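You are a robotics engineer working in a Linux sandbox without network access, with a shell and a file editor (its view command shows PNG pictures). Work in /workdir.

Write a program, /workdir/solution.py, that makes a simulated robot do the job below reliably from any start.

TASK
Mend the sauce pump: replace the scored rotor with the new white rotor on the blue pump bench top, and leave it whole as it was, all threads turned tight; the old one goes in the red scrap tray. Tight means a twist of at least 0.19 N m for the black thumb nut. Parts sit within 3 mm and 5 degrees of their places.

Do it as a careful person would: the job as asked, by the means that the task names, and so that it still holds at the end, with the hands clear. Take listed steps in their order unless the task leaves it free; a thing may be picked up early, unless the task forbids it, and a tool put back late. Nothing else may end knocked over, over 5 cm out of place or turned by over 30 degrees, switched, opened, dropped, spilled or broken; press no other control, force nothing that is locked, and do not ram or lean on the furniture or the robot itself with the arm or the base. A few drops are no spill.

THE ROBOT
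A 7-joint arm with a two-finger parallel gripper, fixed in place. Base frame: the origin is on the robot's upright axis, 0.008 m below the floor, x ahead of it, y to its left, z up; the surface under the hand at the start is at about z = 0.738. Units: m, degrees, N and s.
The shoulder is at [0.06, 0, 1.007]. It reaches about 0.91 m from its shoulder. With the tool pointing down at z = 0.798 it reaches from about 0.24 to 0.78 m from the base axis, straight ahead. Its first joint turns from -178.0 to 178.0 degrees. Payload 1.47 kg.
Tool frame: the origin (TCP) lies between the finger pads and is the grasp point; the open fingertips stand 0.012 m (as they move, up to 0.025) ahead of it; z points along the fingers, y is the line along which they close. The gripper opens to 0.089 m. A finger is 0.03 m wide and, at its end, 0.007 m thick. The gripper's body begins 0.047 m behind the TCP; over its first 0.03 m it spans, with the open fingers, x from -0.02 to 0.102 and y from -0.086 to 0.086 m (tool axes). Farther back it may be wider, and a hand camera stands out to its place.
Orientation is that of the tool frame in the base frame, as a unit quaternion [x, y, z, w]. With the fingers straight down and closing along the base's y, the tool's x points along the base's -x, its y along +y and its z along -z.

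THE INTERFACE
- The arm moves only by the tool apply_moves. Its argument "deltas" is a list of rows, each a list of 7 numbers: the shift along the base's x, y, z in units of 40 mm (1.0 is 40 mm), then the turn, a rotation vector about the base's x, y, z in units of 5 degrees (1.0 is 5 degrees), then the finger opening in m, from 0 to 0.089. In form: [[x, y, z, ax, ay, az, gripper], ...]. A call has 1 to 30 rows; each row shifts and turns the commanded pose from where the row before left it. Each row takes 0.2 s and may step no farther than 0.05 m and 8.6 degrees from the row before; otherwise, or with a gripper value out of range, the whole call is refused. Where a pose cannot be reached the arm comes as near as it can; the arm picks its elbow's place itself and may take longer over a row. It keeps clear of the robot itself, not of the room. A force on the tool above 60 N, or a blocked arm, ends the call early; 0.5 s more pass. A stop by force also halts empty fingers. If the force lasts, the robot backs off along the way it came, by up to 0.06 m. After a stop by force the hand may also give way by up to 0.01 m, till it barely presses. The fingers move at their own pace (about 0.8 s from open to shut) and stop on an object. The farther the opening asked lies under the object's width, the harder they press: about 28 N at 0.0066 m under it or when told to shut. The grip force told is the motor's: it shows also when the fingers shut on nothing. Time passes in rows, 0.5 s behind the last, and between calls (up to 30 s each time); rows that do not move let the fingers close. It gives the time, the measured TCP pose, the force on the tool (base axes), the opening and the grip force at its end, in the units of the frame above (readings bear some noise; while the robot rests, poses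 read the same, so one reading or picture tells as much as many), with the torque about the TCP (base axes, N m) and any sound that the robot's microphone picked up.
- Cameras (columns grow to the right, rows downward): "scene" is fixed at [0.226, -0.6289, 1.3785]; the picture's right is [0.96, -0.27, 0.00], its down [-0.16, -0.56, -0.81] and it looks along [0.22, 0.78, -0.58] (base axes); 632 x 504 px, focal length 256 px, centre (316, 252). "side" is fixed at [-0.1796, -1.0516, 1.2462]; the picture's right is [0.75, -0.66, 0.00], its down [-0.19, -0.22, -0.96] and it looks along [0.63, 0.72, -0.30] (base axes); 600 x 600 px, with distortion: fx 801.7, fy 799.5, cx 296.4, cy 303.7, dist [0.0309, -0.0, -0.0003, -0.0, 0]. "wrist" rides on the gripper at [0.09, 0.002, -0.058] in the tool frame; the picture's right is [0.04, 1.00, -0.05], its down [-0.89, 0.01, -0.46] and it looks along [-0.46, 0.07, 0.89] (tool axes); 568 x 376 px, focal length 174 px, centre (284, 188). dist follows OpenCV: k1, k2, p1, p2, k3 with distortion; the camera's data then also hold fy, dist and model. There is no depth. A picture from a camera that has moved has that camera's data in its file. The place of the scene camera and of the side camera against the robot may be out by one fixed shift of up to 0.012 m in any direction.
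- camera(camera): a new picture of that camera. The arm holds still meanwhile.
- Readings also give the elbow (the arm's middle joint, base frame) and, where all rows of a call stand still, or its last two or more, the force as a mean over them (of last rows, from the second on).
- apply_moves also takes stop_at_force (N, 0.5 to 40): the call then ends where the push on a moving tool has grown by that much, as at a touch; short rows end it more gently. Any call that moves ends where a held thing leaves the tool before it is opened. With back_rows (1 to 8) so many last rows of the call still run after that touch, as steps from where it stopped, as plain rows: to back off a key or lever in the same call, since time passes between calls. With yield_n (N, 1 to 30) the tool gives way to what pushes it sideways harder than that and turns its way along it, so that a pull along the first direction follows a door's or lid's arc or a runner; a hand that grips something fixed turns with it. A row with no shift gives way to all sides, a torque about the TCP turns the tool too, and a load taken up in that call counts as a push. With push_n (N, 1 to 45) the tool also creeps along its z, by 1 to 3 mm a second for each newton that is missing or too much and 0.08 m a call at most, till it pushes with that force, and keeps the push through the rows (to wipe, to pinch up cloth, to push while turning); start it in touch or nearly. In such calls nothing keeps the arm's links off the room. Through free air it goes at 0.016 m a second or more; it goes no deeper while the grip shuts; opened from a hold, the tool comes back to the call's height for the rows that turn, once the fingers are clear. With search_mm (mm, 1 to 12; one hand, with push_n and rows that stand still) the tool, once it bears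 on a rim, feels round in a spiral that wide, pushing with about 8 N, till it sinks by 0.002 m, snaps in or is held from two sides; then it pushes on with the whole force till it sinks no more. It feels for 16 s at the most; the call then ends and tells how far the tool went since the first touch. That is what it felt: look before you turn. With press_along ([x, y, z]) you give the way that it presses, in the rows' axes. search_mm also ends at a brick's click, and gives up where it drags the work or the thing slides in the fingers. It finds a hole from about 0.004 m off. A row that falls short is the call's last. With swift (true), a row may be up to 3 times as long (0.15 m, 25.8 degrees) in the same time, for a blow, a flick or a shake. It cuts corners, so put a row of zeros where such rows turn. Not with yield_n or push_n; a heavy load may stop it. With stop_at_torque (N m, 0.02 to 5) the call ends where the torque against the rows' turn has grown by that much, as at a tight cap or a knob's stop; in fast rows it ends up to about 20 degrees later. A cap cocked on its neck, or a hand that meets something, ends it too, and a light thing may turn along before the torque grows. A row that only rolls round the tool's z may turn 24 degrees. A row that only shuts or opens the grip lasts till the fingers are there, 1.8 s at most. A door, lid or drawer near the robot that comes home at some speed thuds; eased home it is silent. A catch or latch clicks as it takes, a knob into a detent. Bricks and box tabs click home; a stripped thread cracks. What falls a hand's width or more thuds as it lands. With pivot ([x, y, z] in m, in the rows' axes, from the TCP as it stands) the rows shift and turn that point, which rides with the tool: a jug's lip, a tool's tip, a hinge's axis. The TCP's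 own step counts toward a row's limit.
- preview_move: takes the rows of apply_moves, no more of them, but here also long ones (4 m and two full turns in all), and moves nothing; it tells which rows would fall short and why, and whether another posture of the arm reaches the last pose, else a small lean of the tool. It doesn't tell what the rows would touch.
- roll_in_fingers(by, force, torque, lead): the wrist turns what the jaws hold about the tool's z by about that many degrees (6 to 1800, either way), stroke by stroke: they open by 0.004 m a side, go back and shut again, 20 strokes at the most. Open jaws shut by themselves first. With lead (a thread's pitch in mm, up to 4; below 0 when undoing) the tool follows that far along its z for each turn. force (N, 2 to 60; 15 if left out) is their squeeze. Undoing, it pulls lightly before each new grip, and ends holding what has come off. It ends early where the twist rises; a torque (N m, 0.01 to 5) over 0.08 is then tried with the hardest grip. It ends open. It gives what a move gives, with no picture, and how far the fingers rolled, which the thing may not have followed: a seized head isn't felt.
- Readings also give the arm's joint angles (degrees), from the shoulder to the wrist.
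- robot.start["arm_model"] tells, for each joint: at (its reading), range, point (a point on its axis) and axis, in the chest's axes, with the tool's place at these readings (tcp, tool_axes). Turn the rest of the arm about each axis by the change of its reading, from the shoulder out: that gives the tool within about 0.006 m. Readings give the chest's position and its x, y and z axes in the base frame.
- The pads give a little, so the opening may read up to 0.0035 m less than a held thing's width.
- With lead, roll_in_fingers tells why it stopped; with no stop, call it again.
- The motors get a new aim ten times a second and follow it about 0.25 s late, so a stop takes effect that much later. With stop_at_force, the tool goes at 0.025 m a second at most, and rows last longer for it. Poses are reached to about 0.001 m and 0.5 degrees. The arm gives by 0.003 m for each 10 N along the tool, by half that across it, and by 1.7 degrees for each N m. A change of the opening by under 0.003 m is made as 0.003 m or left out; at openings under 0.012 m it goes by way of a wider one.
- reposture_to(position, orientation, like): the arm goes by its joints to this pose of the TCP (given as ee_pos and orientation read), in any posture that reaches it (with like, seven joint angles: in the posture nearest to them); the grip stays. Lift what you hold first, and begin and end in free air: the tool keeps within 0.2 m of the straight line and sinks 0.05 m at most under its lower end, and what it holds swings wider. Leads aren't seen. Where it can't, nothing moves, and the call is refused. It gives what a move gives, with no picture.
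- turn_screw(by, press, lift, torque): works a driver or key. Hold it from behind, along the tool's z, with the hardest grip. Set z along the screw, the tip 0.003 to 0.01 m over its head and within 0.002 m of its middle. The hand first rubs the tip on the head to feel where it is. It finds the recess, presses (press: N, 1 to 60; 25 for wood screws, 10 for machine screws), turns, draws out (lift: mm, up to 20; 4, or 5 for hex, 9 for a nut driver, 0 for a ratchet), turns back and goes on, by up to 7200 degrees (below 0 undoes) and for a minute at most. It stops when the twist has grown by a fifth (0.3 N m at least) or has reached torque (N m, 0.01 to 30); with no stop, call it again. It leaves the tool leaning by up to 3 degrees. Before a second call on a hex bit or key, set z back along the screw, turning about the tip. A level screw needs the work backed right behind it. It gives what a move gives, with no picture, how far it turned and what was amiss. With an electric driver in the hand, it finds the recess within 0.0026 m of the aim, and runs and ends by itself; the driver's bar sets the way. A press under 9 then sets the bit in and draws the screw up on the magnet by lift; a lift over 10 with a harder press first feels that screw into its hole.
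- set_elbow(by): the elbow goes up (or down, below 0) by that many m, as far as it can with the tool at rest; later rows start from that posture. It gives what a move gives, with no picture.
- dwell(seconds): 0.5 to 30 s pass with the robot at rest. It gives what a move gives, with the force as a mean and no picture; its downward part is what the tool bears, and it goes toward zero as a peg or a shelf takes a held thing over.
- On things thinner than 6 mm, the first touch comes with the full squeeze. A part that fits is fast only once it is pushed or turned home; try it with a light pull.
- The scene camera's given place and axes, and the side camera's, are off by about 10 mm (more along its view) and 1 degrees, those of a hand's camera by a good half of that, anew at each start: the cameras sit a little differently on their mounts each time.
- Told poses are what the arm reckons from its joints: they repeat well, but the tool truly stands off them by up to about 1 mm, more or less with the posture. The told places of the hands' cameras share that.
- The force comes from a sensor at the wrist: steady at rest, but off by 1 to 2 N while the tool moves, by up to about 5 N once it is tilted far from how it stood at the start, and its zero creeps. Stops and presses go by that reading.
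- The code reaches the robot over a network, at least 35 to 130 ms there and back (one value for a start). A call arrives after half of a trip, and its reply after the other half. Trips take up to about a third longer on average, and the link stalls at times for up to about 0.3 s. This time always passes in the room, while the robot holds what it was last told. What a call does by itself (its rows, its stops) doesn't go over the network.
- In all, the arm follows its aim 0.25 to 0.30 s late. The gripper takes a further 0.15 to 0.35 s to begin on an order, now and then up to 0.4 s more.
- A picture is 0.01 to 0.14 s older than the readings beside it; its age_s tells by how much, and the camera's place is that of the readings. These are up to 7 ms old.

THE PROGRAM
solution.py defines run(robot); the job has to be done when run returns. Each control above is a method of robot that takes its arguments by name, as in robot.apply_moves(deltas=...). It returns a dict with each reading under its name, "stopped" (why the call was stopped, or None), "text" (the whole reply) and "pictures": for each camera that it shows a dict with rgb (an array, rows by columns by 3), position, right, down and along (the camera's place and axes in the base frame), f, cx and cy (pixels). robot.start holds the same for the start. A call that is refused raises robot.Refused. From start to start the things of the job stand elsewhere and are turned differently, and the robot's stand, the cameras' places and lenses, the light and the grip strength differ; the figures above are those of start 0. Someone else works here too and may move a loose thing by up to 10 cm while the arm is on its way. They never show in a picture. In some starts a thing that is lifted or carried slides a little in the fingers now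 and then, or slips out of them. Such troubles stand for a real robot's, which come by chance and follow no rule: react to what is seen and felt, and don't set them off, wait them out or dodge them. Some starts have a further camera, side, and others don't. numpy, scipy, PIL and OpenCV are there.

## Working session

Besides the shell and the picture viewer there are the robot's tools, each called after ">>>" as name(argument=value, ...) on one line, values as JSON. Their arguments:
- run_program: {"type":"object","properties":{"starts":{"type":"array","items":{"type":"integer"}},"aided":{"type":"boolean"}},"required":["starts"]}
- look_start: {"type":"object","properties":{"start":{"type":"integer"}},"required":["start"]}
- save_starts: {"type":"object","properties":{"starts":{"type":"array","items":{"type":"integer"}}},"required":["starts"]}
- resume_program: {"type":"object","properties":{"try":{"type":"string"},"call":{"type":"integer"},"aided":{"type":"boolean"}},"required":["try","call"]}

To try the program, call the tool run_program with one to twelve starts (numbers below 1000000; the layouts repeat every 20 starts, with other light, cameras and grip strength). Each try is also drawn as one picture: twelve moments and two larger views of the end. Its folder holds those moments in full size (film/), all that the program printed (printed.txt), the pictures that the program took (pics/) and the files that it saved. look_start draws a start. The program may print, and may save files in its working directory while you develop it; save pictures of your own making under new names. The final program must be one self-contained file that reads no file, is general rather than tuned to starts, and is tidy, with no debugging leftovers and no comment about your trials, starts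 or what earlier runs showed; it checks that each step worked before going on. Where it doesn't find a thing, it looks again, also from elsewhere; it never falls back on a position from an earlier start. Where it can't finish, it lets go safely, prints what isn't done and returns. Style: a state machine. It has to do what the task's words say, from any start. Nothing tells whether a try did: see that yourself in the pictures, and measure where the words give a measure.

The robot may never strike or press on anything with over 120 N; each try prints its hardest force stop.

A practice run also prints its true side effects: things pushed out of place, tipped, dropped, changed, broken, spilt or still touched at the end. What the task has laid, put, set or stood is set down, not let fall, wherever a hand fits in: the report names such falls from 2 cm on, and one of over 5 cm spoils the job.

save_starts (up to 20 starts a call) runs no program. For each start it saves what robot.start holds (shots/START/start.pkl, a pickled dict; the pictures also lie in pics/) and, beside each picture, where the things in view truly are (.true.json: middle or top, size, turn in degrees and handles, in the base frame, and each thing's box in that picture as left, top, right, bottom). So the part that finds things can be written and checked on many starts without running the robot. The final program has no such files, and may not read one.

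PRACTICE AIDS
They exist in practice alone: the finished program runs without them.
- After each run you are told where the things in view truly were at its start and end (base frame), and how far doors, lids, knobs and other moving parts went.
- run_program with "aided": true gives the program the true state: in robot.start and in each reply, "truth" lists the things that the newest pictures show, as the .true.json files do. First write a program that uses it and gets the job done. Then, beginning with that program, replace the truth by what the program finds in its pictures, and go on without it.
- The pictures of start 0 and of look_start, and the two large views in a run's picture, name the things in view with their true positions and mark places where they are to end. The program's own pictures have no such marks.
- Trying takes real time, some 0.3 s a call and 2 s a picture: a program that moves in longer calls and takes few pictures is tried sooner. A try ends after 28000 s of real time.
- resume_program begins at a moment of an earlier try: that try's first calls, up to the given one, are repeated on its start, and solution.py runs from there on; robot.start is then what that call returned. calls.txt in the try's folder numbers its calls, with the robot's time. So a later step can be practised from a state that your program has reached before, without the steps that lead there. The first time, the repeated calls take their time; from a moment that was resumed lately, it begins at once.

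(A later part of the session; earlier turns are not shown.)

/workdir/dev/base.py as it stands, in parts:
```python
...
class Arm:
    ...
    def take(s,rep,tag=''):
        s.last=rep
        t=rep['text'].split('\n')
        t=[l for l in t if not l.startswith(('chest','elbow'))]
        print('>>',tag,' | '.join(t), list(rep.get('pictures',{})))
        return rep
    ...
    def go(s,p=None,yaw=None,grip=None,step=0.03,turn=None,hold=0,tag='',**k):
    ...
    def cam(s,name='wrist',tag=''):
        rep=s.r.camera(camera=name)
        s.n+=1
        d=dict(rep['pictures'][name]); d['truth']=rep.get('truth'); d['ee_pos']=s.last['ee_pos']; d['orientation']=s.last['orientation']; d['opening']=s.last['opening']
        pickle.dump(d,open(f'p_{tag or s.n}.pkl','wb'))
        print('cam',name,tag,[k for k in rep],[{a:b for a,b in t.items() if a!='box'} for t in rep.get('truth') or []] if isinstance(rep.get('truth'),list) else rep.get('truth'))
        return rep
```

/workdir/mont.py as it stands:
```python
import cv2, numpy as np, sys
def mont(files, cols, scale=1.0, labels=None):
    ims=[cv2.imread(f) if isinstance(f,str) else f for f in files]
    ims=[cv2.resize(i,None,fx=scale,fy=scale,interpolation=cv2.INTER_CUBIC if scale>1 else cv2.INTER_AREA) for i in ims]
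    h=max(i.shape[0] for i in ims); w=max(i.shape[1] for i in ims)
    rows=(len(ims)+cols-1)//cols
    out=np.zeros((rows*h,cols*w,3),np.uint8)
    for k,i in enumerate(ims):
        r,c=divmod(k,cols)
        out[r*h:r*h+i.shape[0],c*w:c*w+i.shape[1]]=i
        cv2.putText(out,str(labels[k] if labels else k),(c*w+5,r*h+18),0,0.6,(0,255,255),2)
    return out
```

View /workdir/runs/002_start0/film.png

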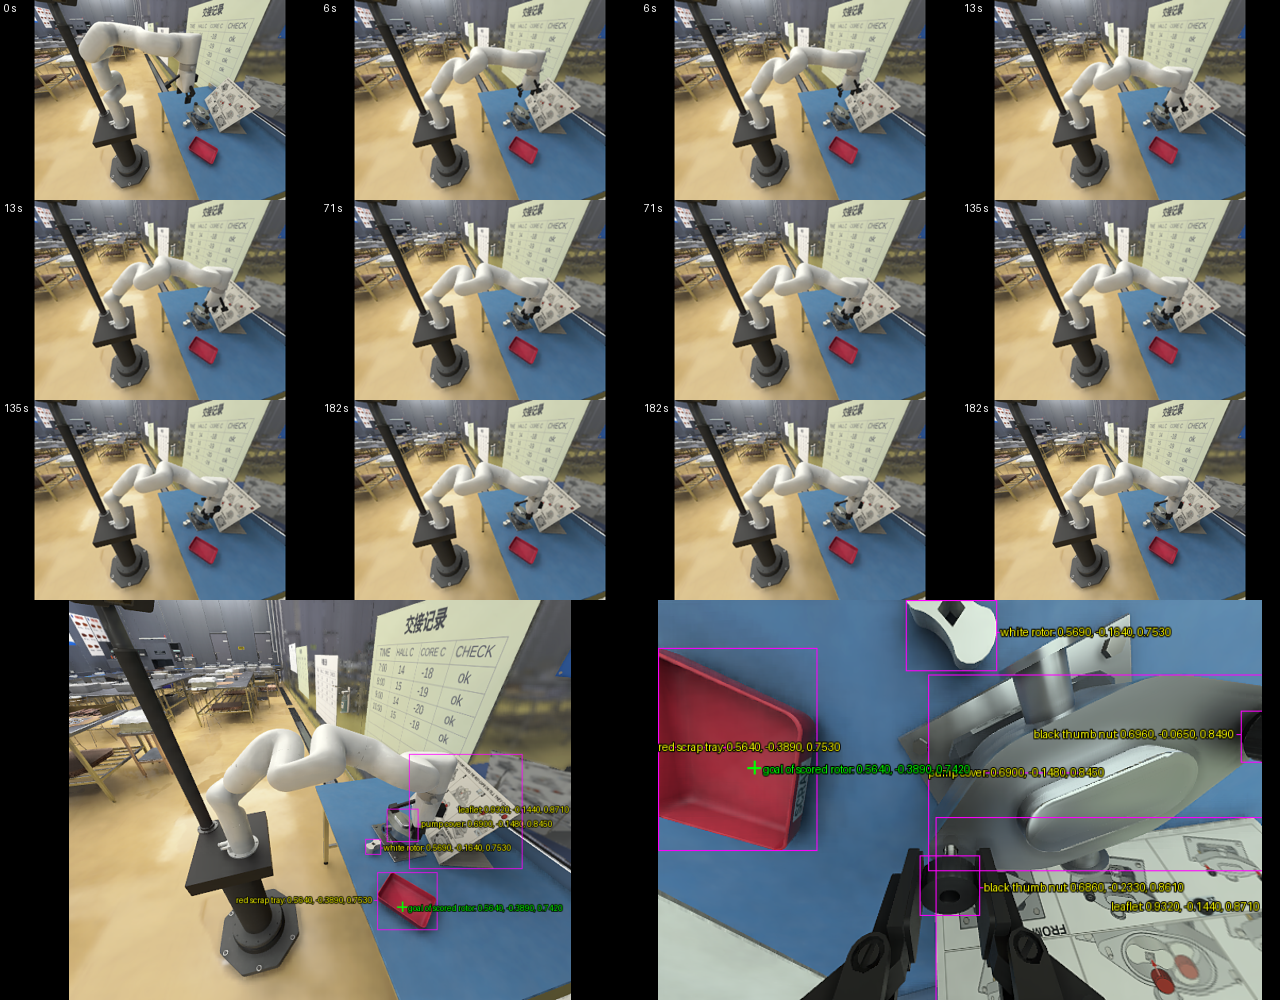

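```bash
cd /workdir; python3 -c "
from mont import *
import glob
R='runs/002_start0/pics/'
cv2.imwrite('v/a.png',mont([R+f for f in ['002_wrist.png','004_wrist.png','008_wrist.png','010_wrist.png','014_wrist.png','020_wrist.png']],2,1.7))
cv2.imwrite('v/b.png',mont([cv2.imread(R+f)[130:430,230:530] for f in ['017_side.png','019_side.png','023_side.png','029_side.png']],2,2.7))
"
```

```text
(no output)
```

View /workdir/v/a.png

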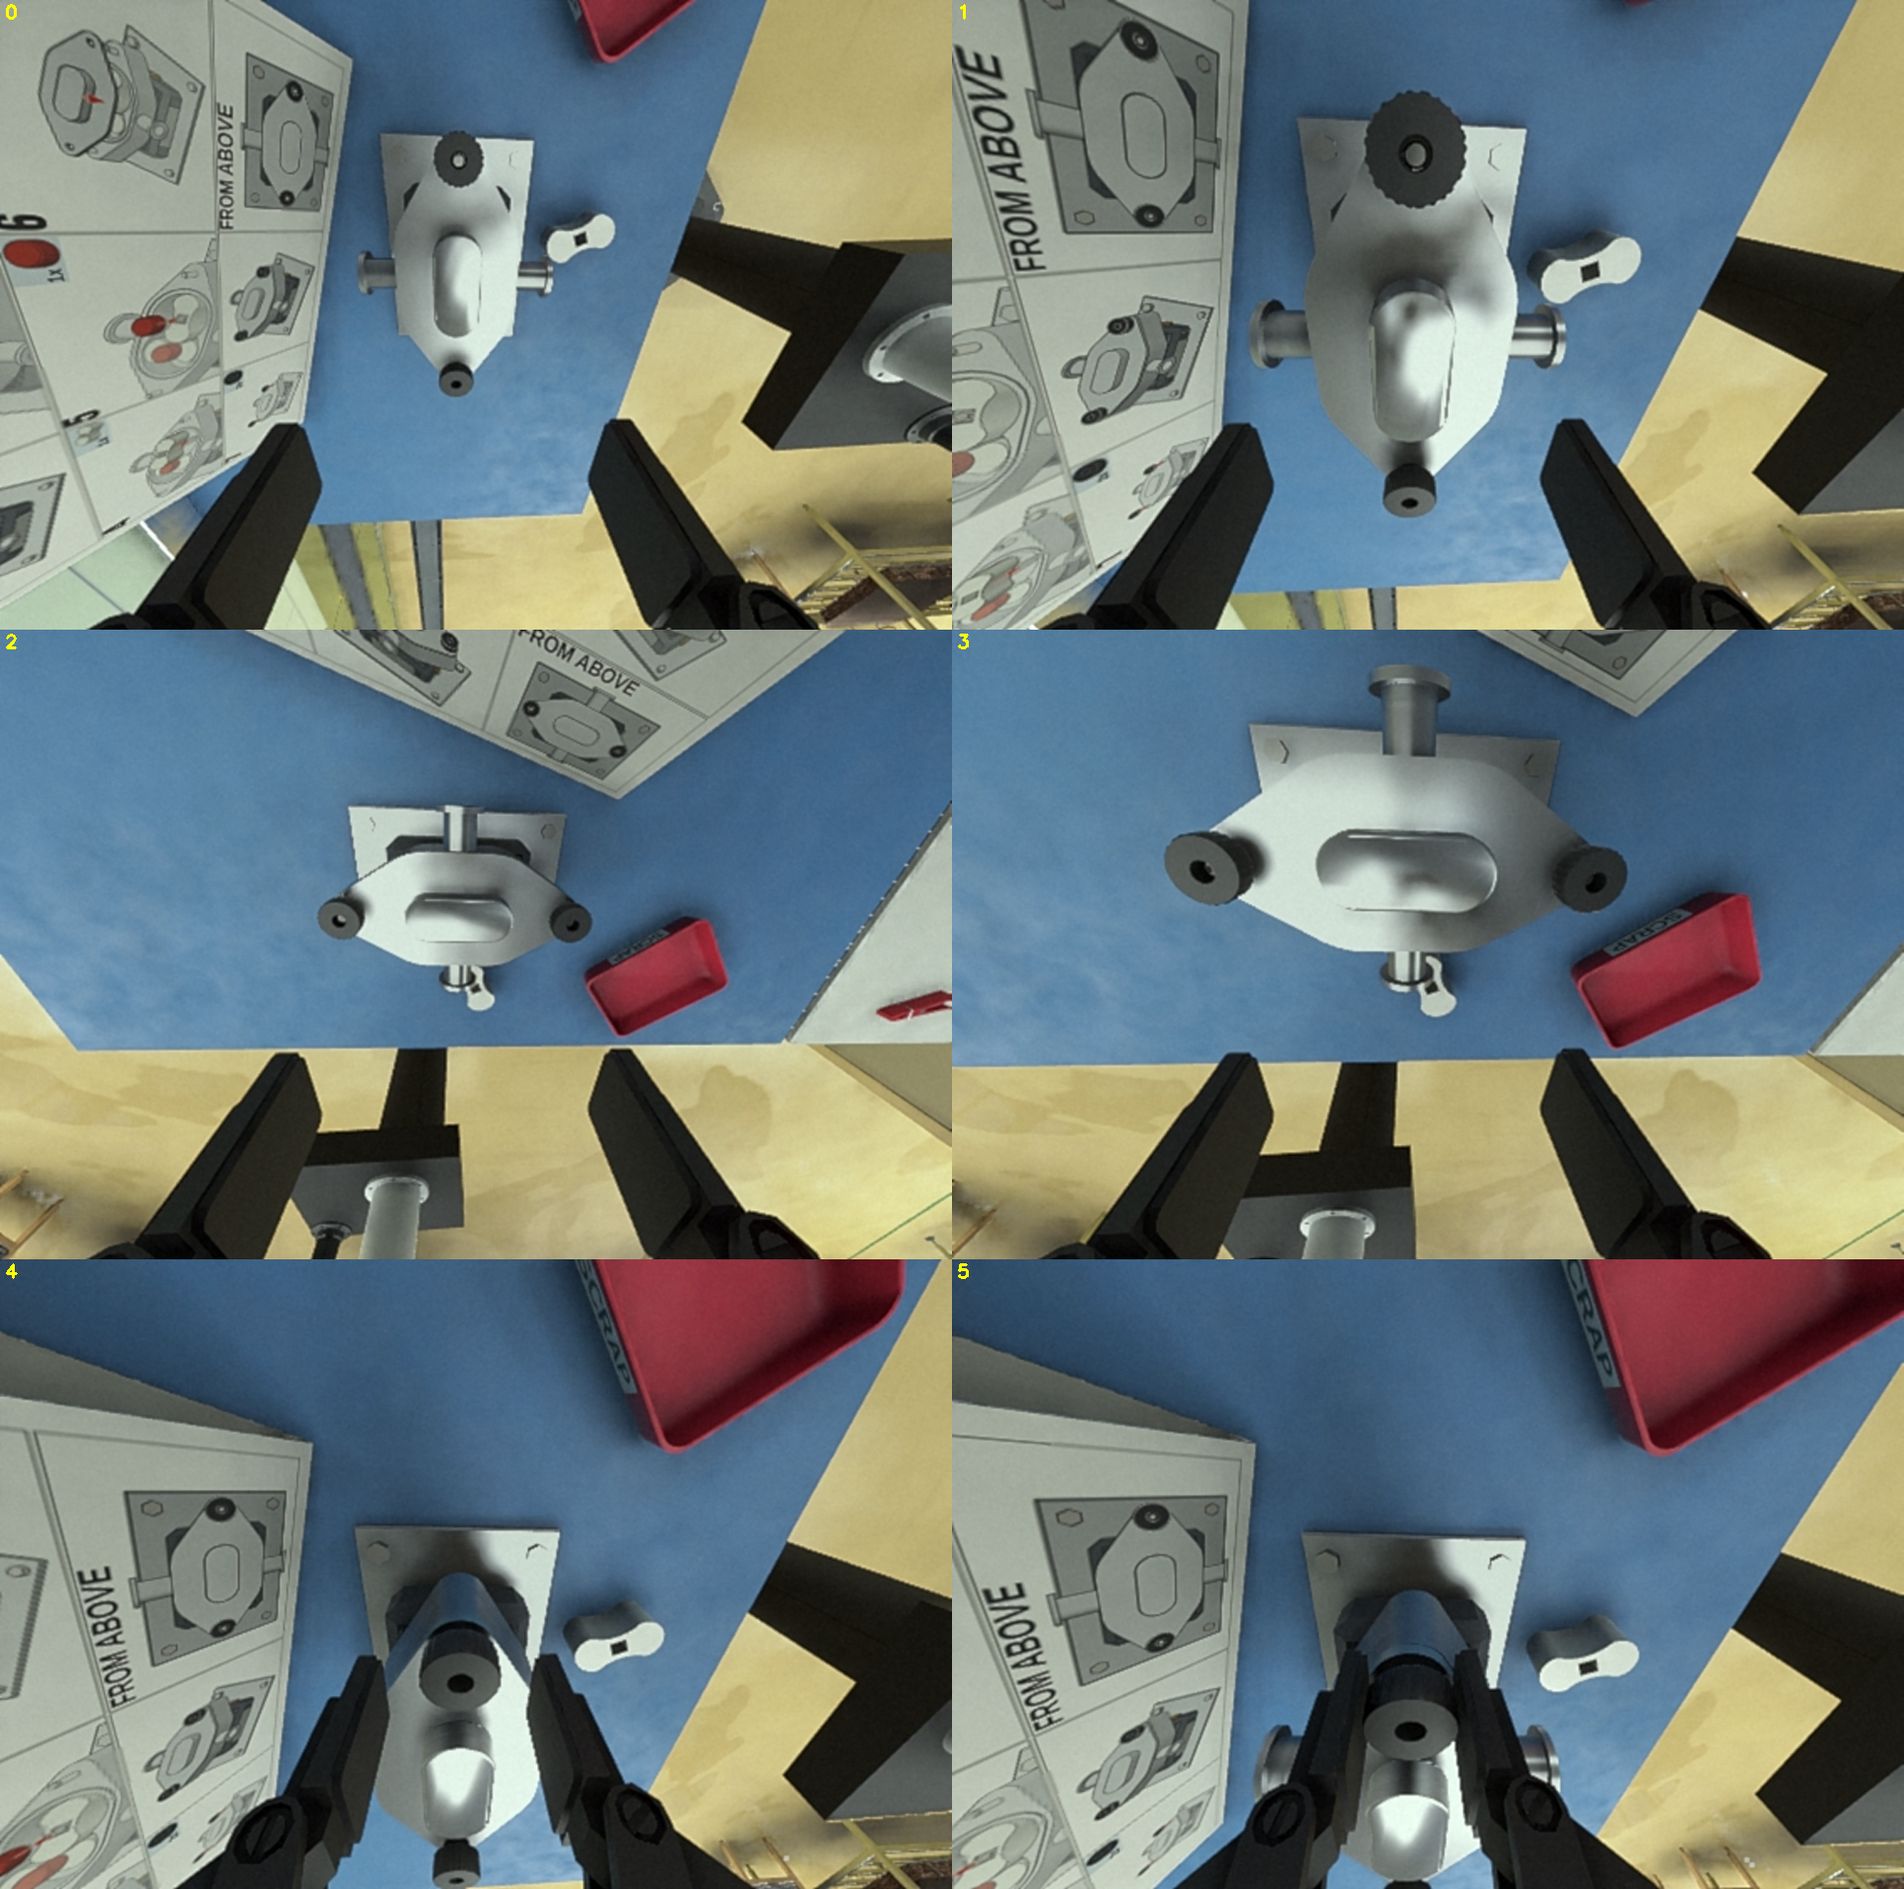

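View /workdir/v/b.png

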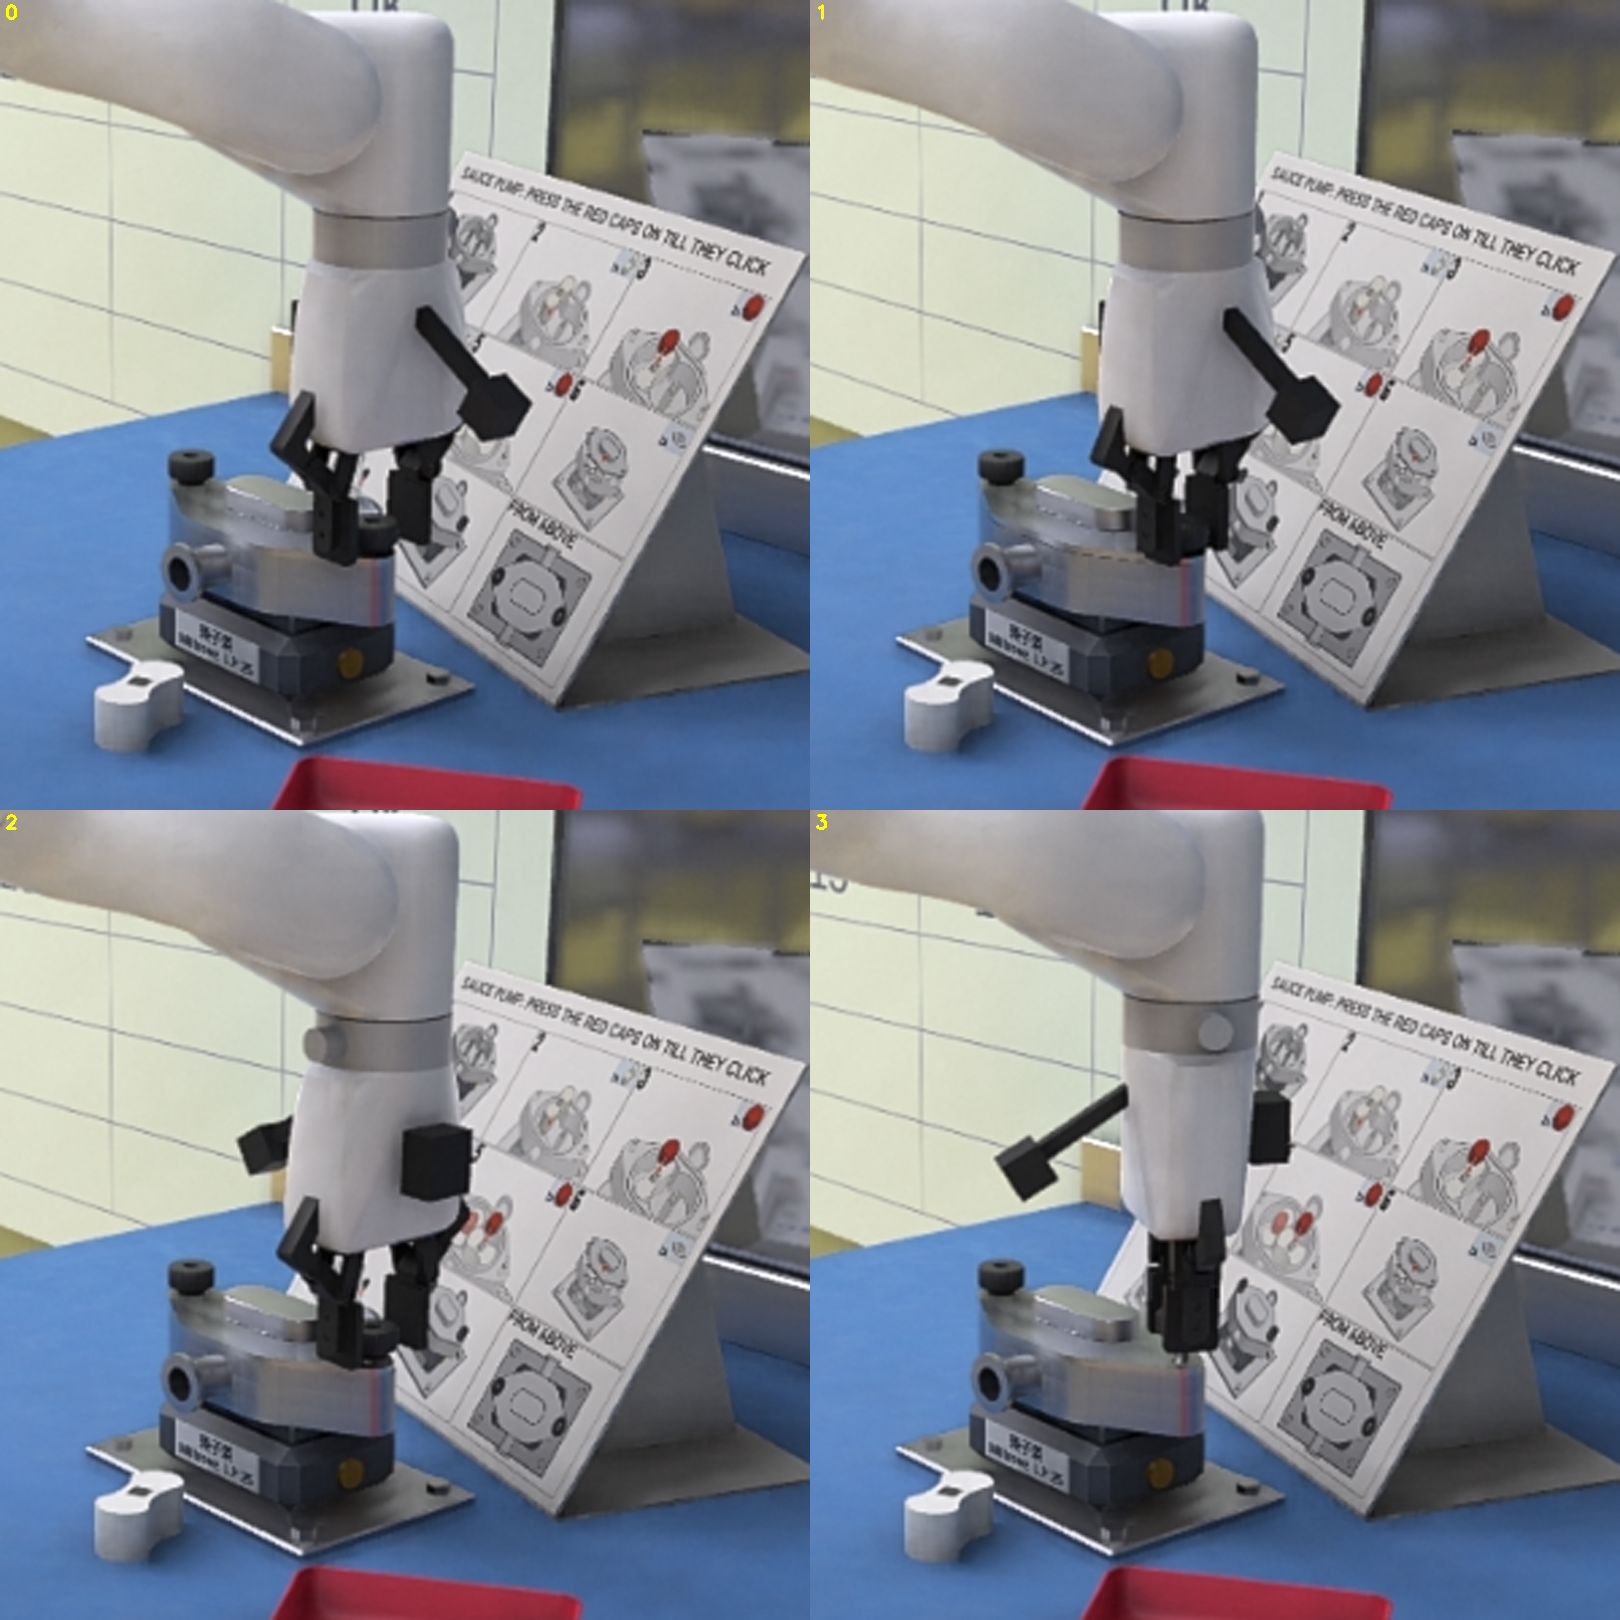

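```bash
cd /workdir; python3 - <<'E'
s=open('dev/base.py').read()
s=s.replace("""        t=[l for l in t if not l.startswith(('chest','elbow'))]
        print('>>',tag,' | '.join(t), list(rep.get('pictures',{})))""","""        t=[l for l in t if not l.startswith(('chest','elbow','joints allow','orientation','joint angles'))]
        z=s.R[:,2]
        print('>>',tag,' | '.join(t).replace('gripper_force','gf').replace('opening','op'),'yaw %.1f tilt %.1f,%.1f J7 %.0f'%(s.yaw,np.degrees(z[0]),np.degrees(z[1]),rep['joint angles'][6]))""")
s=s.replace("""        print('cam',name,tag,[k for k in rep],[{a:b for a,b in t.items() if a!='box'} for t in rep.get('truth') or []] if isinstance(rep.get('truth'),list) else rep.get('truth'))""","""        print('cam',name,tag,'; '.join(f"{t['name']} {t.get('centre')} y{t.get('yaw')} t{t.get('tilt')}" for t in rep.get('truth') or [] if 'tray' not in t['name'] and 'leaf' not in t['name']))""")
open('dev/base.py','w').write(s)
E
cat > dev/e2.py <<'E'
def run(robot):
    a=Arm(robot); a.last=robot.dwell(seconds=0.5); a.grip=0.02
    c=np.array([0.691,-0.149,0.845]); n1=np.array([0.696,-0.065,0.849]); n2=np.array([0.687,-0.233,0.849])
    a.go(a.pos+[0,0,0.06])
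    a.go([0.60,0.05,0.93],turn=-120)
    a.cam(tag='a')
    a.go([0.60,0.05,0.775])
    a.go([0.60,0.05,0.75],step=0.002,stop_at_force=3)
    a.go(grip=0.05)
    a.go(a.pos+[0,0,0.05])
    a.cam(tag='b')
    a.go([0.60,0.05,0.93])
    a.go([n1[0],n1[1],0.93])
    a.go([n1[0],n1[1],0.868])
    a.take(robot.roll_in_fingers(by=-1800,force=30,lead=-1.25),'roll')
    if a.last['gripper_force']<5: a.take(robot.roll_in_fingers(by=-1800,force=30,lead=-1.25),'roll')
    a.grip=0.02
    a.go(a.pos+[0,0,0.06])
    j=a.last['joint angles'][6]
    a.go([0.66,0.05,0.93],turn=j+60)
    a.go([0.66,0.05,0.775])
    a.go([0.66,0.05,0.75],step=0.002,stop_at_force=3)
    a.go(grip=0.06)
    a.go([0.66,0.05,0.93])
    a.go([c[0],c[1],0.93],yaw=-93)
    a.cam(tag='c')
    a.go([c[0],c[1],0.867])
    a.go(grip=0.0,hold=3)
    a.go(a.pos+[0,0,0.02],step=0.004)
    a.cam(tag='d')
    a.go(a.pos+[0,0,0.05],hold=3)
    a.cam('side',tag='e')
    a.go([0.64,0.17,0.93],yaw=-183)
    a.go([0.64,0.17,0.79])
    a.go([0.64,0.17,0.75],step=0.002,stop_at_force=3)
    a.go(grip=0.07)
    a.go([0.64,0.17,0.93])
    a.go([c[0],c[1]-0.06,0.93],yaw=-93)
    a.cam(tag='f')
    a.go([c[0],c[1]-0.07,0.89])
    a.cam(tag='g')
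    a.go([c[0]-0.07,c[1],0.89],yaw=-183)
    a.cam(tag='h')
    a.go([c[0]-0.1,c[1],1.0])
    a.cam('side',tag='i')
E
cat dev/base.py dev/e2.py > solution.py
```

```text
(no output)
```

>>> resume_program(try="002_start0", call=24, aided=true)

```text
start 0: the program ran to its end; ended at 376 s after 41 calls; force stops 0; side effects: none; picture: runs/003_start0/film.png
truly, at the start (base frame, m): white rotor middle [0.569, -0.164, 0.753], turned 20.0 degrees; pump cover middle [0.691, -0.149, 0.845], turned -93.0 degrees; black thumb nut middle [0.696, -0.065, 0.849], turned 20.0 degrees; black thumb nut middle [0.687, -0.233, 0.849], turned 127.0 degrees; scrap tray top [0.564, -0.389, 0.742], turned 124.0 degrees; red scrap tray middle [0.564, -0.389, 0.753], turned 124.0 degrees
truly, at the end (base frame, m): white rotor middle [0.692, -0.126, 0.819], turned -3.0 degrees; white rotor middle [0.569, -0.164, 0.753], turned 20.0 degrees; pump cover middle [0.641, -0.127, 0.855], turned -130.0 degrees; red rotor cap middle [0.692, -0.126, 0.842], turned -93.0 degrees; red rotor cap middle [0.69, -0.172, 0.842], turned -93.0 degrees; black thumb nut middle [0.696, -0.065, 0.854], turned 130.0 degrees; black thumb nut middle [0.6, 0.051, 0.747], turned -105.0 degrees; scored rotor middle [0.69, -0.172, 0.819], turned -93.0 degrees; scrap tray top [0.564, -0.389, 0.742], turned 124.0 degrees; red scrap tray middle [0.564, -0.389, 0.753], turned 124.0 degrees; leaflet middle [0.932, -0.144, 0.871], turned -111.0 degrees
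orce: [-0.5, -0.6, 0.6] | torque: [0.08, -0.06, 0.0] | op: 0.0699 | gf: 0.1 | stops so far: 1 yaw -129.2 tilt 0.0,-0.1 J7 -30
>> go [ 0.691 -0.209  0.93 ]  clock: 370.5 | ee_pos: [0.6906, -0.208, 0.9308] | force: [-0.6, -0.6, 0.4] | torque: [0.07, -0.07, -0.01] | op: 0.0699 | gf: 0.1 | stops so far: 1 yaw -92.9 tilt -0.1,0.1 J7 -102
cam wrist f white rotor [0.692, -0.126, 0.819] y-3.0 t0; white rotor [0.569, -0.164, 0.753] y20.0 t0; pump cover [0.646, -0.131, 0.857] y-126.0 t16; red rotor cap [0.692, -0.126, 0.842] y-93.0 t0; red rotor cap [0.69, -0.172, 0.842] y-93.0 t0; black thumb nut [0.696, -0.065, 0.854] y133.0 t0; black thumb nut [0.6, 0.051, 0.747] y-105.0 t0; scored rotor [0.69, -0.172, 0.819] y-93.0 t0
>> go [ 0.691 -0.219  0.89 ]  clock: 371.8 | ee_pos: [0.691, -0.2192, 0.8895] | force: [-0.6, -0.7, 0.3] | torque: [0.09, -0.09, 0.01] | op: 0.0699 | gf: 0.1 | stops so far: 1 yaw -93.0 tilt -0.2,0.0 J7 -102
cam wrist g white rotor [0.692, -0.126, 0.819] y-3.0 t0; white rotor [0.569, -0.164, 0.753] y20.0 t0; pump cover [0.646, -0.131, 0.857] y-126.0 t16; red rotor cap [0.692, -0.126, 0.842] y-93.0 t0; red rotor cap [0.69, -0.172, 0.842] y-93.0 t0; black thumb nut [0.696, -0.065, 0.854] y133.0 t0; black thumb nut [0.6, 0.051, 0.747] y-105.0 t0; scored rotor [0.69, -0.172, 0.819] y-93.0 t0
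>> go [ 0.621 -0.149  0.89 ]  clock: 374.8 | ee_pos: [0.6216, -0.1483, 0.8891] | force: [-0.5, -0.7, 0.4] | torque: [0.1, -0.07, 0.0] | op: 0.0699 | gf: 0.0 | stops so far: 1 yaw 177.3 tilt -0.0,-0.1 J7 -13
cam wrist h white rotor [0.692, -0.126, 0.819] y-3.0 t0; white rotor [0.569, -0.164, 0.753] y20.0 t0; pump cover [0.641, -0.127, 0.855] y-130.0 t16; red rotor cap [0.692, -0.126, 0.842] y-93.0 t0; red rotor cap [0.69, -0.172, 0.842] y-93.0 t0; black thumb nut [0.696, -0.065, 0.854] y130.0 t0; black thumb nut [0.6, 0.051, 0.747] y-105.0 t0; scored rotor [0.69, -0.172, 0.819] y-93.0 t0
>> go [ 0.591 -0.149  1.   ]  clock: 376.3 | ee_pos: [0.5903, -0.1493, 1.0] | force: [-0.8, -0.8, 0.5] | torque: [0.11, -0.1, 0.0] | op: 0.0699 | gf: 0.0 | stops so far: 1 yaw 177.1 tilt -0.1,0.0 J7 -14
cam side i white rotor [0.692, -0.126, 0.819] y-3.0 t0; white rotor [0.569, -0.164, 0.753] y20.0 t0; pump cover [0.641, -0.127, 0.855] y-130.0 t16; red rotor cap [0.692, -0.126, 0.842] y-93.0 t0; red rotor cap [0.69, -0.172, 0.842] y-93.0 t0; black thumb nut [0.696, -0.065, 0.854] y130.0 t0; black thumb nut [0.6, 0.051, 0.747] y-105.0 t0; scored rotor [0.69, -0.172, 0.819] y-93.0 t0
```

```bash
cd /workdir; cut -c1-330 runs/003_start0/printed.txt | head -34; ls runs/003_start0/pics; cat runs/003_start0/calls.txt | tr '\n' ';'; python3 -c "
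import pickle
for t in pickle.load(open('runs/003_start0/p_g.pkl','rb'))['truth']: print(t)"
```

```text
>> go [ 0.686  -0.2332  0.9361]  clock: 184.2 | ee_pos: [0.6862, -0.2327, 0.937] | force: [-0.1, -0.2, 0.5] | torque: [0.01, -0.01, -0.01] | op: 0.0289 | gf: 28.1 yaw -31.0 tilt 0.1,0.1 J7 -162
>> go [0.6  0.05 0.93]  clock: 187.9 | ee_pos: [0.6008, 0.049, 0.9291] | force: [-0.1, -0.3, 0.3] | torque: [0.05, -0.01, 0.0] | op: 0.0289 | gf: 28.3 yaw -150.9 tilt 0.2,0.1 J7 -21
cam wrist a white rotor [0.569, -0.164, 0.753] y20.0 t0; pump cover [0.69, -0.148, 0.845] y-93.0 t0; black thumb nut [0.696, -0.065, 0.849] y20.0 t0; black thumb nut [0.601, 0.049, 0.914] y-105.0 t1
>> go [0.6   0.05  0.775]  clock: 190.0 | ee_pos: [0.6001, 0.0502, 0.7748] | force: [-0.1, -0.3, 0.4] | torque: [0.03, 0.0, -0.01] | op: 0.0289 | gf: 28.2 yaw -150.8 tilt -0.3,0.2 J7 -18
>> go [0.6  0.05 0.75]  clock: 192.3 | ee_pos: [0.6001, 0.0504, 0.7632] | force: [0.0, -0.3, 0.5] | torque: [0.03, 0.02, 0.0] | op: 0.0289 | gf: 27.7 | stopped in row 9: the force on the tool changed by as much as was asked; the commanded pose now lies on the row's line, as far along as the tool got yaw -150.8 tilt 0.2,0.2 J7 -1
>> go [0.6001 0.0504 0.7632]  clock: 193.6 | ee_pos: [0.5999, 0.0501, 0.7631] | force: [0.0, -0.4, 0.3] | torque: [0.05, 0.01, 0.0] | op: 0.0501 | gf: 0.0 yaw -150.8 tilt 0.1,-0.3 J7 -17
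>> go [0.5999 0.0501 0.8131]  clock: 194.6 | ee_pos: [0.5992, 0.0498, 0.8131] | force: [-0.3, -0.3, 0.3] | torque: [0.04, -0.03, 0.0] | op: 0.0501 | gf: 0.0 yaw -150.8 tilt -0.3,0.3 J7 -19
cam wrist b white rotor [0.569, -0.164, 0.753] y20.0 t0; pump cover [0.69, -0.148, 0.845] y-93.0 t0; black thumb nut [0.696, -0.065, 0.849] y20.0 t0; black thumb nut [0.6, 0.051, 0.747] y-105.0 t0
>> go [0.6  0.05 0.93]  clock: 196.3 | ee_pos: [0.6005, 0.0513, 0.9307] | force: [0.1, -0.3, 0.2] | torque: [0.05, 0.03, -0.01] | op: 0.0501 | gf: 0.1 yaw -150.8 tilt 0.2,-0.2 J7 -20
>> go [ 0.696 -0.065  0.93 ]  clock: 198.1 | ee_pos: [0.6962, -0.0657, 0.9293] | force: [0.2, -0.1, 0.5] | torque: [0.01, 0.02, 0.0] | op: 0.0501 | gf: 0.1 yaw -150.8 tilt 0.0,0.0 J7 -32
>> go [ 0.696 -0.065  0.868]  clock: 199.3 | ee_pos: [0.6963, -0.0658, 0.8677] | force: [0.3, -0.3, 0.5] | torque: [0.03, 0.06, 0.0] | op: 0.0501 | gf: 0.1 yaw -150.8 tilt -0.1,-0.1 J7 -31
>> roll clock: 267.1 | ee_pos: [0.6953, -0.0652, 0.8714] | force: [0.0, -0.5, 0.5] | mean force: [0.05, -0.54, 0.44] | torque: [0.08, 0.0, 0.0] | op: 0.0445 | gf: 0.0 | fingers rolled: -860.0 | strokes: 6 yaw -10.8 tilt 0.2,-0.7 J7 -163
>> roll clock: 332.1 | ee_pos: [0.6951, -0.0654, 0.8739] | force: [-0.3, -0.6, 0.5] | mean force: [-0.39, -0.54, 0.41] | torque: [0.07, -0.04, 0.01] | op: 0.0445 | gf: 0.1 | fingers rolled: -720.0 | strokes: 5 yaw -10.6 tilt 1.3,0.5 J7 -164
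>> go [ 0.6951 -0.0654  0.9339]  clock: 333.6 | ee_pos: [0.695, -0.0657, 0.9345] | force: [-0.4, -0.3, 0.4] | torque: [0.04, -0.05, 0.01] | op: 0.0204 | gf: 0.1 yaw -10.7 tilt -0.1,0.0 J7 -165
>> go [0.66 0.05 0.93]  clock: 337.1 | ee_pos: [0.6601, 0.0506, 0.9296] | force: [-0.7, -0.6, 0.3] | torque: [0.08, -0.1, 0.0] | op: 0.0204 | gf: 0.0 yaw -116.2 tilt -0.1,-0.1 J7 -54
>> go [0.66  0.05  0.775]  clock: 339.1 | ee_pos: [0.6601, 0.0502, 0.7746] | force: [-0.3, -0.4, 0.3] | torque: [0.06, -0.04, 0.01] | op: 0.0204 | gf: 0.0 yaw -116.1 tilt -0.1,-0.1 J7 -52
>> go [0.66 0.05 0.75]  clock: 341.3 | ee_pos: [0.6604, 0.0499, 0.7634] | force: [-0.8, -0.6, 1.2] | torque: [0.06, -0.08, 0.0] | op: 0.0204 | gf: 0.2 | stopped in row 9: the force on the tool changed by as much as was asked; the commanded pose now lies on the row's line, as far along as the tool got yaw -116.1 tilt 0.0,0.0 J7 -
>> go [0.6604 0.0499 0.7634]  clock: 342.7 | ee_pos: [0.6604, 0.0499, 0.7634] | force: [-0.5, -0.5, 0.4] | mean force: [-0.56, -0.5, 0.61] | torque: [0.07, -0.06, 0.0] | op: 0.0605 | gf: 0.1 yaw -116.1 tilt 0.0,0.0 J7 -52
>> go [0.66 0.05 0.93]  clock: 344.5 | ee_pos: [0.6596, 0.0499, 0.9307] | force: [-0.3, -0.6, 0.2] | torque: [0.07, -0.04, 0.0] | op: 0.0605 | gf: 0.1 yaw -116.1 tilt 0.3,0.0 J7 -55
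>> go [ 0.691 -0.149  0.93 ]  clock: 346.5 | ee_pos: [0.6917, -0.149, 0.9302] | force: [-0.4, -0.3, 0.4] | torque: [0.06, -0.04, 0.01] | op: 0.0605 | gf: 0.0 yaw -93.1 tilt -0.2,0.3 J7 -96
cam wrist c white rotor [0.569, -0.164, 0.753] y20.0 t0; pump cover [0.69, -0.148, 0.845] y-93.0 t0; black thumb nut [0.696, -0.065, 0.854] y158.0 t0; black thumb nut [0.6, 0.051, 0.747] y-105.0 t0
>> go [ 0.691 -0.149  0.867]  clock: 347.8 | ee_pos: [0.6902, -0.149, 0.8667] | force: [-0.5, -0.6, 0.6] | torque: [0.09, -0.06, 0.0] | op: 0.0605 | gf: 0.0 yaw -92.8 tilt 0.2,-0.4 J7 -95
>> go [ 0.6902 -0.149   0.8667]  clock: 350.0 | ee_pos: [0.6902, -0.1489, 0.8658] | force: [-0.3, -0.3, 0.3] | mean force: [0.34, -0.99, 0.46] | torque: [-0.21, 0.09, -0.04] | op: 0.0352 | gf: 28.0 yaw -92.8 tilt -0.2,0.2 J7 -95
>> go [ 0.6902 -0.1489  0.8858]  clock: 351.8 | ee_pos: [0.6899, -0.1477, 0.8792] | force: [3.3, -0.4, -12.8] | torque: [-0.47, -0.12, -0.29] | op: 0.0348 | gf: 27.7 yaw -93.3 tilt -0.2,-1.0 J7 -94
cam wrist d white rotor [0.569, -0.164, 0.753] y20.0 t0; pump cover [0.69, -0.148, 0.858] y-93.0 t6; black thumb nut [0.696, -0.065, 0.854] y157.0 t0; black thumb nut [0.6, 0.051, 0.747] y-105.0 t0
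>> go [ 0.6899 -0.1477  0.9292]  clock: 353.9 | ee_pos: [0.6883, -0.1449, 0.8948] | force: [1.3, -1.6, -5.0] | mean force: [13.37, 0.64, -28.21] | torque: [0.18, -0.16, -0.14] | op: 0.0352 | gf: 27.9 | stops so far: 1 | stopped in row 5: the arm was blocked; the commanded pose is now the measured one yaw -94.5 tilt -1.6,1.4 J7 -
cam side e white rotor [0.692, -0.126, 0.819] y-3.0 t0; white rotor [0.569, -0.164, 0.753] y20.0 t0; pump cover [0.688, -0.144, 0.87] y-95.0 t15; red rotor cap [0.692, -0.126, 0.842] y-93.0 t0; red rotor cap [0.69, -0.172, 0.842] y-93.0 t0; black thumb nut [0.696, -0.065, 0.854] y156.0 t0; black thumb nut [0.6, 0.051, 0.747] y-1
>> go [0.64 0.17 0.93]  clock: 355.8 | ee_pos: [0.6686, -0.019, 0.9104] | force: [-0.6, -0.6, 0.3] | torque: [0.1, -0.09, 0.01] | op: 0.0 | gf: 22.8 | stops so far: 1 | stopped in row 5: the held thing left the tool; the commanded pose is now the measured one yaw -129.0 tilt 0.1,0.3 J7 -50
>> go [0.64 0.17 0.79]  clock: 358.8 | ee_pos: [0.6401, 0.1685, 0.7897] | force: [-0.5, -0.7, 0.6] | torque: [0.1, -0.05, 0.0] | op: 0.0 | gf: 22.8 | stops so far: 1 yaw -129.1 tilt 0.1,0.3 J7 -29
>> go [0.64 0.17 0.75]  clock: 362.4 | ee_pos: [0.6397, 0.1701, 0.7626] | force: [-0.5, -0.5, 0.8] | torque: [0.09, -0.08, 0.0] | op: 0.0 | gf: 22.8 | stops so far: 1 | stopped in row 15: the force on the tool changed by as much as was asked; the commanded pose now lies on the row's line, as far along as the tool got yaw -129.1 
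>> go [0.6397 0.1701 0.7626]  clock: 364.6 | ee_pos: [0.6402, 0.1711, 0.7626] | force: [-0.6, -0.7, 0.6] | torque: [0.11, -0.09, 0.01] | op: 0.0699 | gf: 0.0 | stops so far: 1 yaw -129.2 tilt 0.0,-0.1 J7 -28
>> go [0.64 0.17 0.93]  clock: 366.5 | ee_pos: [0.64, 0.1699, 0.9299] | force: [-0.5, -0.6, 0.6] | torque: [0.08, -0.06, 0.0] | op: 0.0699 | gf: 0.1 | stops so far: 1 yaw -129.2 tilt 0.0,-0.1 J7 -30
>> go [ 0.691 -0.209  0.93 ]  clock: 370.5 | ee_pos: [0.6906, -0.208, 0.9308] | force: [-0.6, -0.6, 0.4] | torque: [0.07, -0.07, -0.01] | op: 0.0699 | gf: 0.1 | stops so far: 1 yaw -92.9 tilt -0.1,0.1 J7 -102
cam wrist f white rotor [0.692, -0.126, 0.819] y-3.0 t0; white rotor [0.569, -0.164, 0.753] y20.0 t0; pump cover [0.646, -0.131, 0.857] y-126.0 t16; red rotor cap [0.692, -0.126, 0.842] y-93.0 t0; red rotor cap [0.69, -0.172, 0.842] y-93.0 t0; black thumb nut [0.696, -0.065, 0.854] y133.0 t0; black thumb nut [0.6, 0.051, 0.747] 
030_side.json
030_side.png
034_wrist.json
034_wrist.png
040_wrist.json
040_wrist.png
055_wrist.json
055_wrist.png
060_wrist.json
060_wrist.png
062_side.json
062_side.png
070_wrist.json
070_wrist.png
072_wrist.json
072_wrist.png
074_wrist.json
074_wrist.png
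076_side.json
076_side.png
1 3.0 s apply_moves;2 3.0 s camera;3 4.4 s apply_moves;4 4.5 s camera;5 6.0 s apply_moves;6 9.1 s apply_moves;7 9.2 s camera;8 10.4 s apply_moves;9 10.4 s camera;10 13.4 s apply_moves;11 14.4 s apply_moves;12 14.5 s camera;13 15.5 s apply_moves;14 15.6 s camera;15 15.6 s camera;16 17.0 s apply_moves;17 17.1 s camera;18 17.2 s camera;19 71.1 s roll_in_fingers;20 71.2 s camera;21 134.6 s roll_in_fingers;22 134.6 s camera;23 181.9 s roll_in_fingers;24 182.0 s camera;25 183.0 s dwell;26 184.2 s apply_moves;27 187.9 s apply_moves;28 188.0 s camera;29 190.0 s apply_moves;30 192.3 s apply_moves;31 193.6 s apply_moves;32 194.6 s apply_moves;33 194.7 s camera;34 196.3 s apply_moves;35 198.1 s apply_moves;36 199.3 s apply_moves;37 267.1 s roll_in_fingers;38 332.1 s roll_in_fingers;39 333.6 s apply_moves;40 337.1 s apply_moves;41 339.1 s apply_moves;42 341.3 s apply_moves;43 342.7 s apply_moves;44 344.5 s apply_moves;45 346.5 s apply_moves;46 346.6 s camera;47 347.8 s apply_moves;48 350.0 s apply_moves;49 351.8 s apply_moves;50 351.8 s camera;51 353.9 s apply_moves;52 354.0 s camera;53 355.8 s apply_moves;54 358.8 s apply_moves;55 362.4 s apply_moves;56 364.6 s apply_moves;57 366.5 s apply_moves;58 370.5 s apply_moves;59 370.6 s camera;60 371.8 s apply_moves;61 371.8 s camera;62 374.8 s apply_moves;63 374.9 s camera;64 376.3 s apply_moves;65 376.4 s camera;{'name': 'white rotor', 'centre': [0.692, -0.126, 0.819], 'size': [0.067, 0.033, 0.03], 'yaw': -3.0, 'tilt': 0, 'foot_top_z': [0.804, 0.834]}
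{'name': 'white rotor', 'centre': [0.569, -0.164, 0.753], 'size': [0.067, 0.033, 0.03], 'yaw': 20.0, 'tilt': 0, 'foot_top_z': [0.738, 0.768]}
{'name': 'pump cover', 'centre': [0.646, -0.131, 0.857], 'size': [0.196, 0.092, 0.02], 'yaw': -126.0, 'tilt': 16, 'foot_top_z': [0.825, 0.888]}
{'name': 'red rotor cap', 'centre': [0.692, -0.126, 0.842], 'size': [0.026, 0.026, 0.014], 'yaw': -93.0, 'tilt': 0, 'foot_top_z': [0.835, 0.849]}
{'name': 'red rotor cap', 'centre': [0.69, -0.172, 0.842], 'size': [0.026, 0.026, 0.014], 'yaw': -93.0, 'tilt': 0, 'foot_top_z': [0.835, 0.849]}
{'name': 'black thumb nut', 'centre': [0.696, -0.065, 0.854], 'size': [0.03, 0.03, 0.018], 'yaw': 133.0, 'tilt': 0, 'foot_top_z': [0.845, 0.863]}
{'name': 'black thumb nut', 'centre': [0.6, 0.051, 0.747], 'size': [0.03, 0.03, 0.018], 'yaw': -105.0, 'tilt': 0, 'foot_top_z': [0.738, 0.756]}
{'name': 'scored rotor', 'centre': [0.69, -0.172, 0.819], 'size': [0.067, 0.033, 0.03], 'yaw': -93.0, 'tilt': 0, 'foot_top_z': [0.804, 0.834]}
{'name': 'scrap tray', 'top': [0.564, -0.389, 0.742], 'size': [0.136, 0.101], 'yaw': 124.0}
{'name': 'leaflet', 'centre': [0.932, -0.144, 0.871], 'size': [0.42, 0.193, 0.265], 'yaw': -111.0, 'tilt': 0, 'foot_top_z': [0.738, 1.004]}
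{'name': 'red scrap tray', 'centre': [0.564, -0.389, 0.753], 'size': [0.15, 0.115, 0.03], 'yaw': 124.0, 'tilt': 0, 'foot_top_z': [0.738, 0.768]}
```

```bash
cd /workdir; python3 -c "
from mont import *
R='runs/003_start0/pics/'
cv2.imwrite('v/a.png',mont([cv2.imread(R+f)[0:330,100:470] for f in ['070_wrist.png','072_wrist.png','074_wrist.png']]+[cv2.imread(R+'076_side.png')[200:530,150:520]],2,1.8))
"
```

```text
(no output)
```

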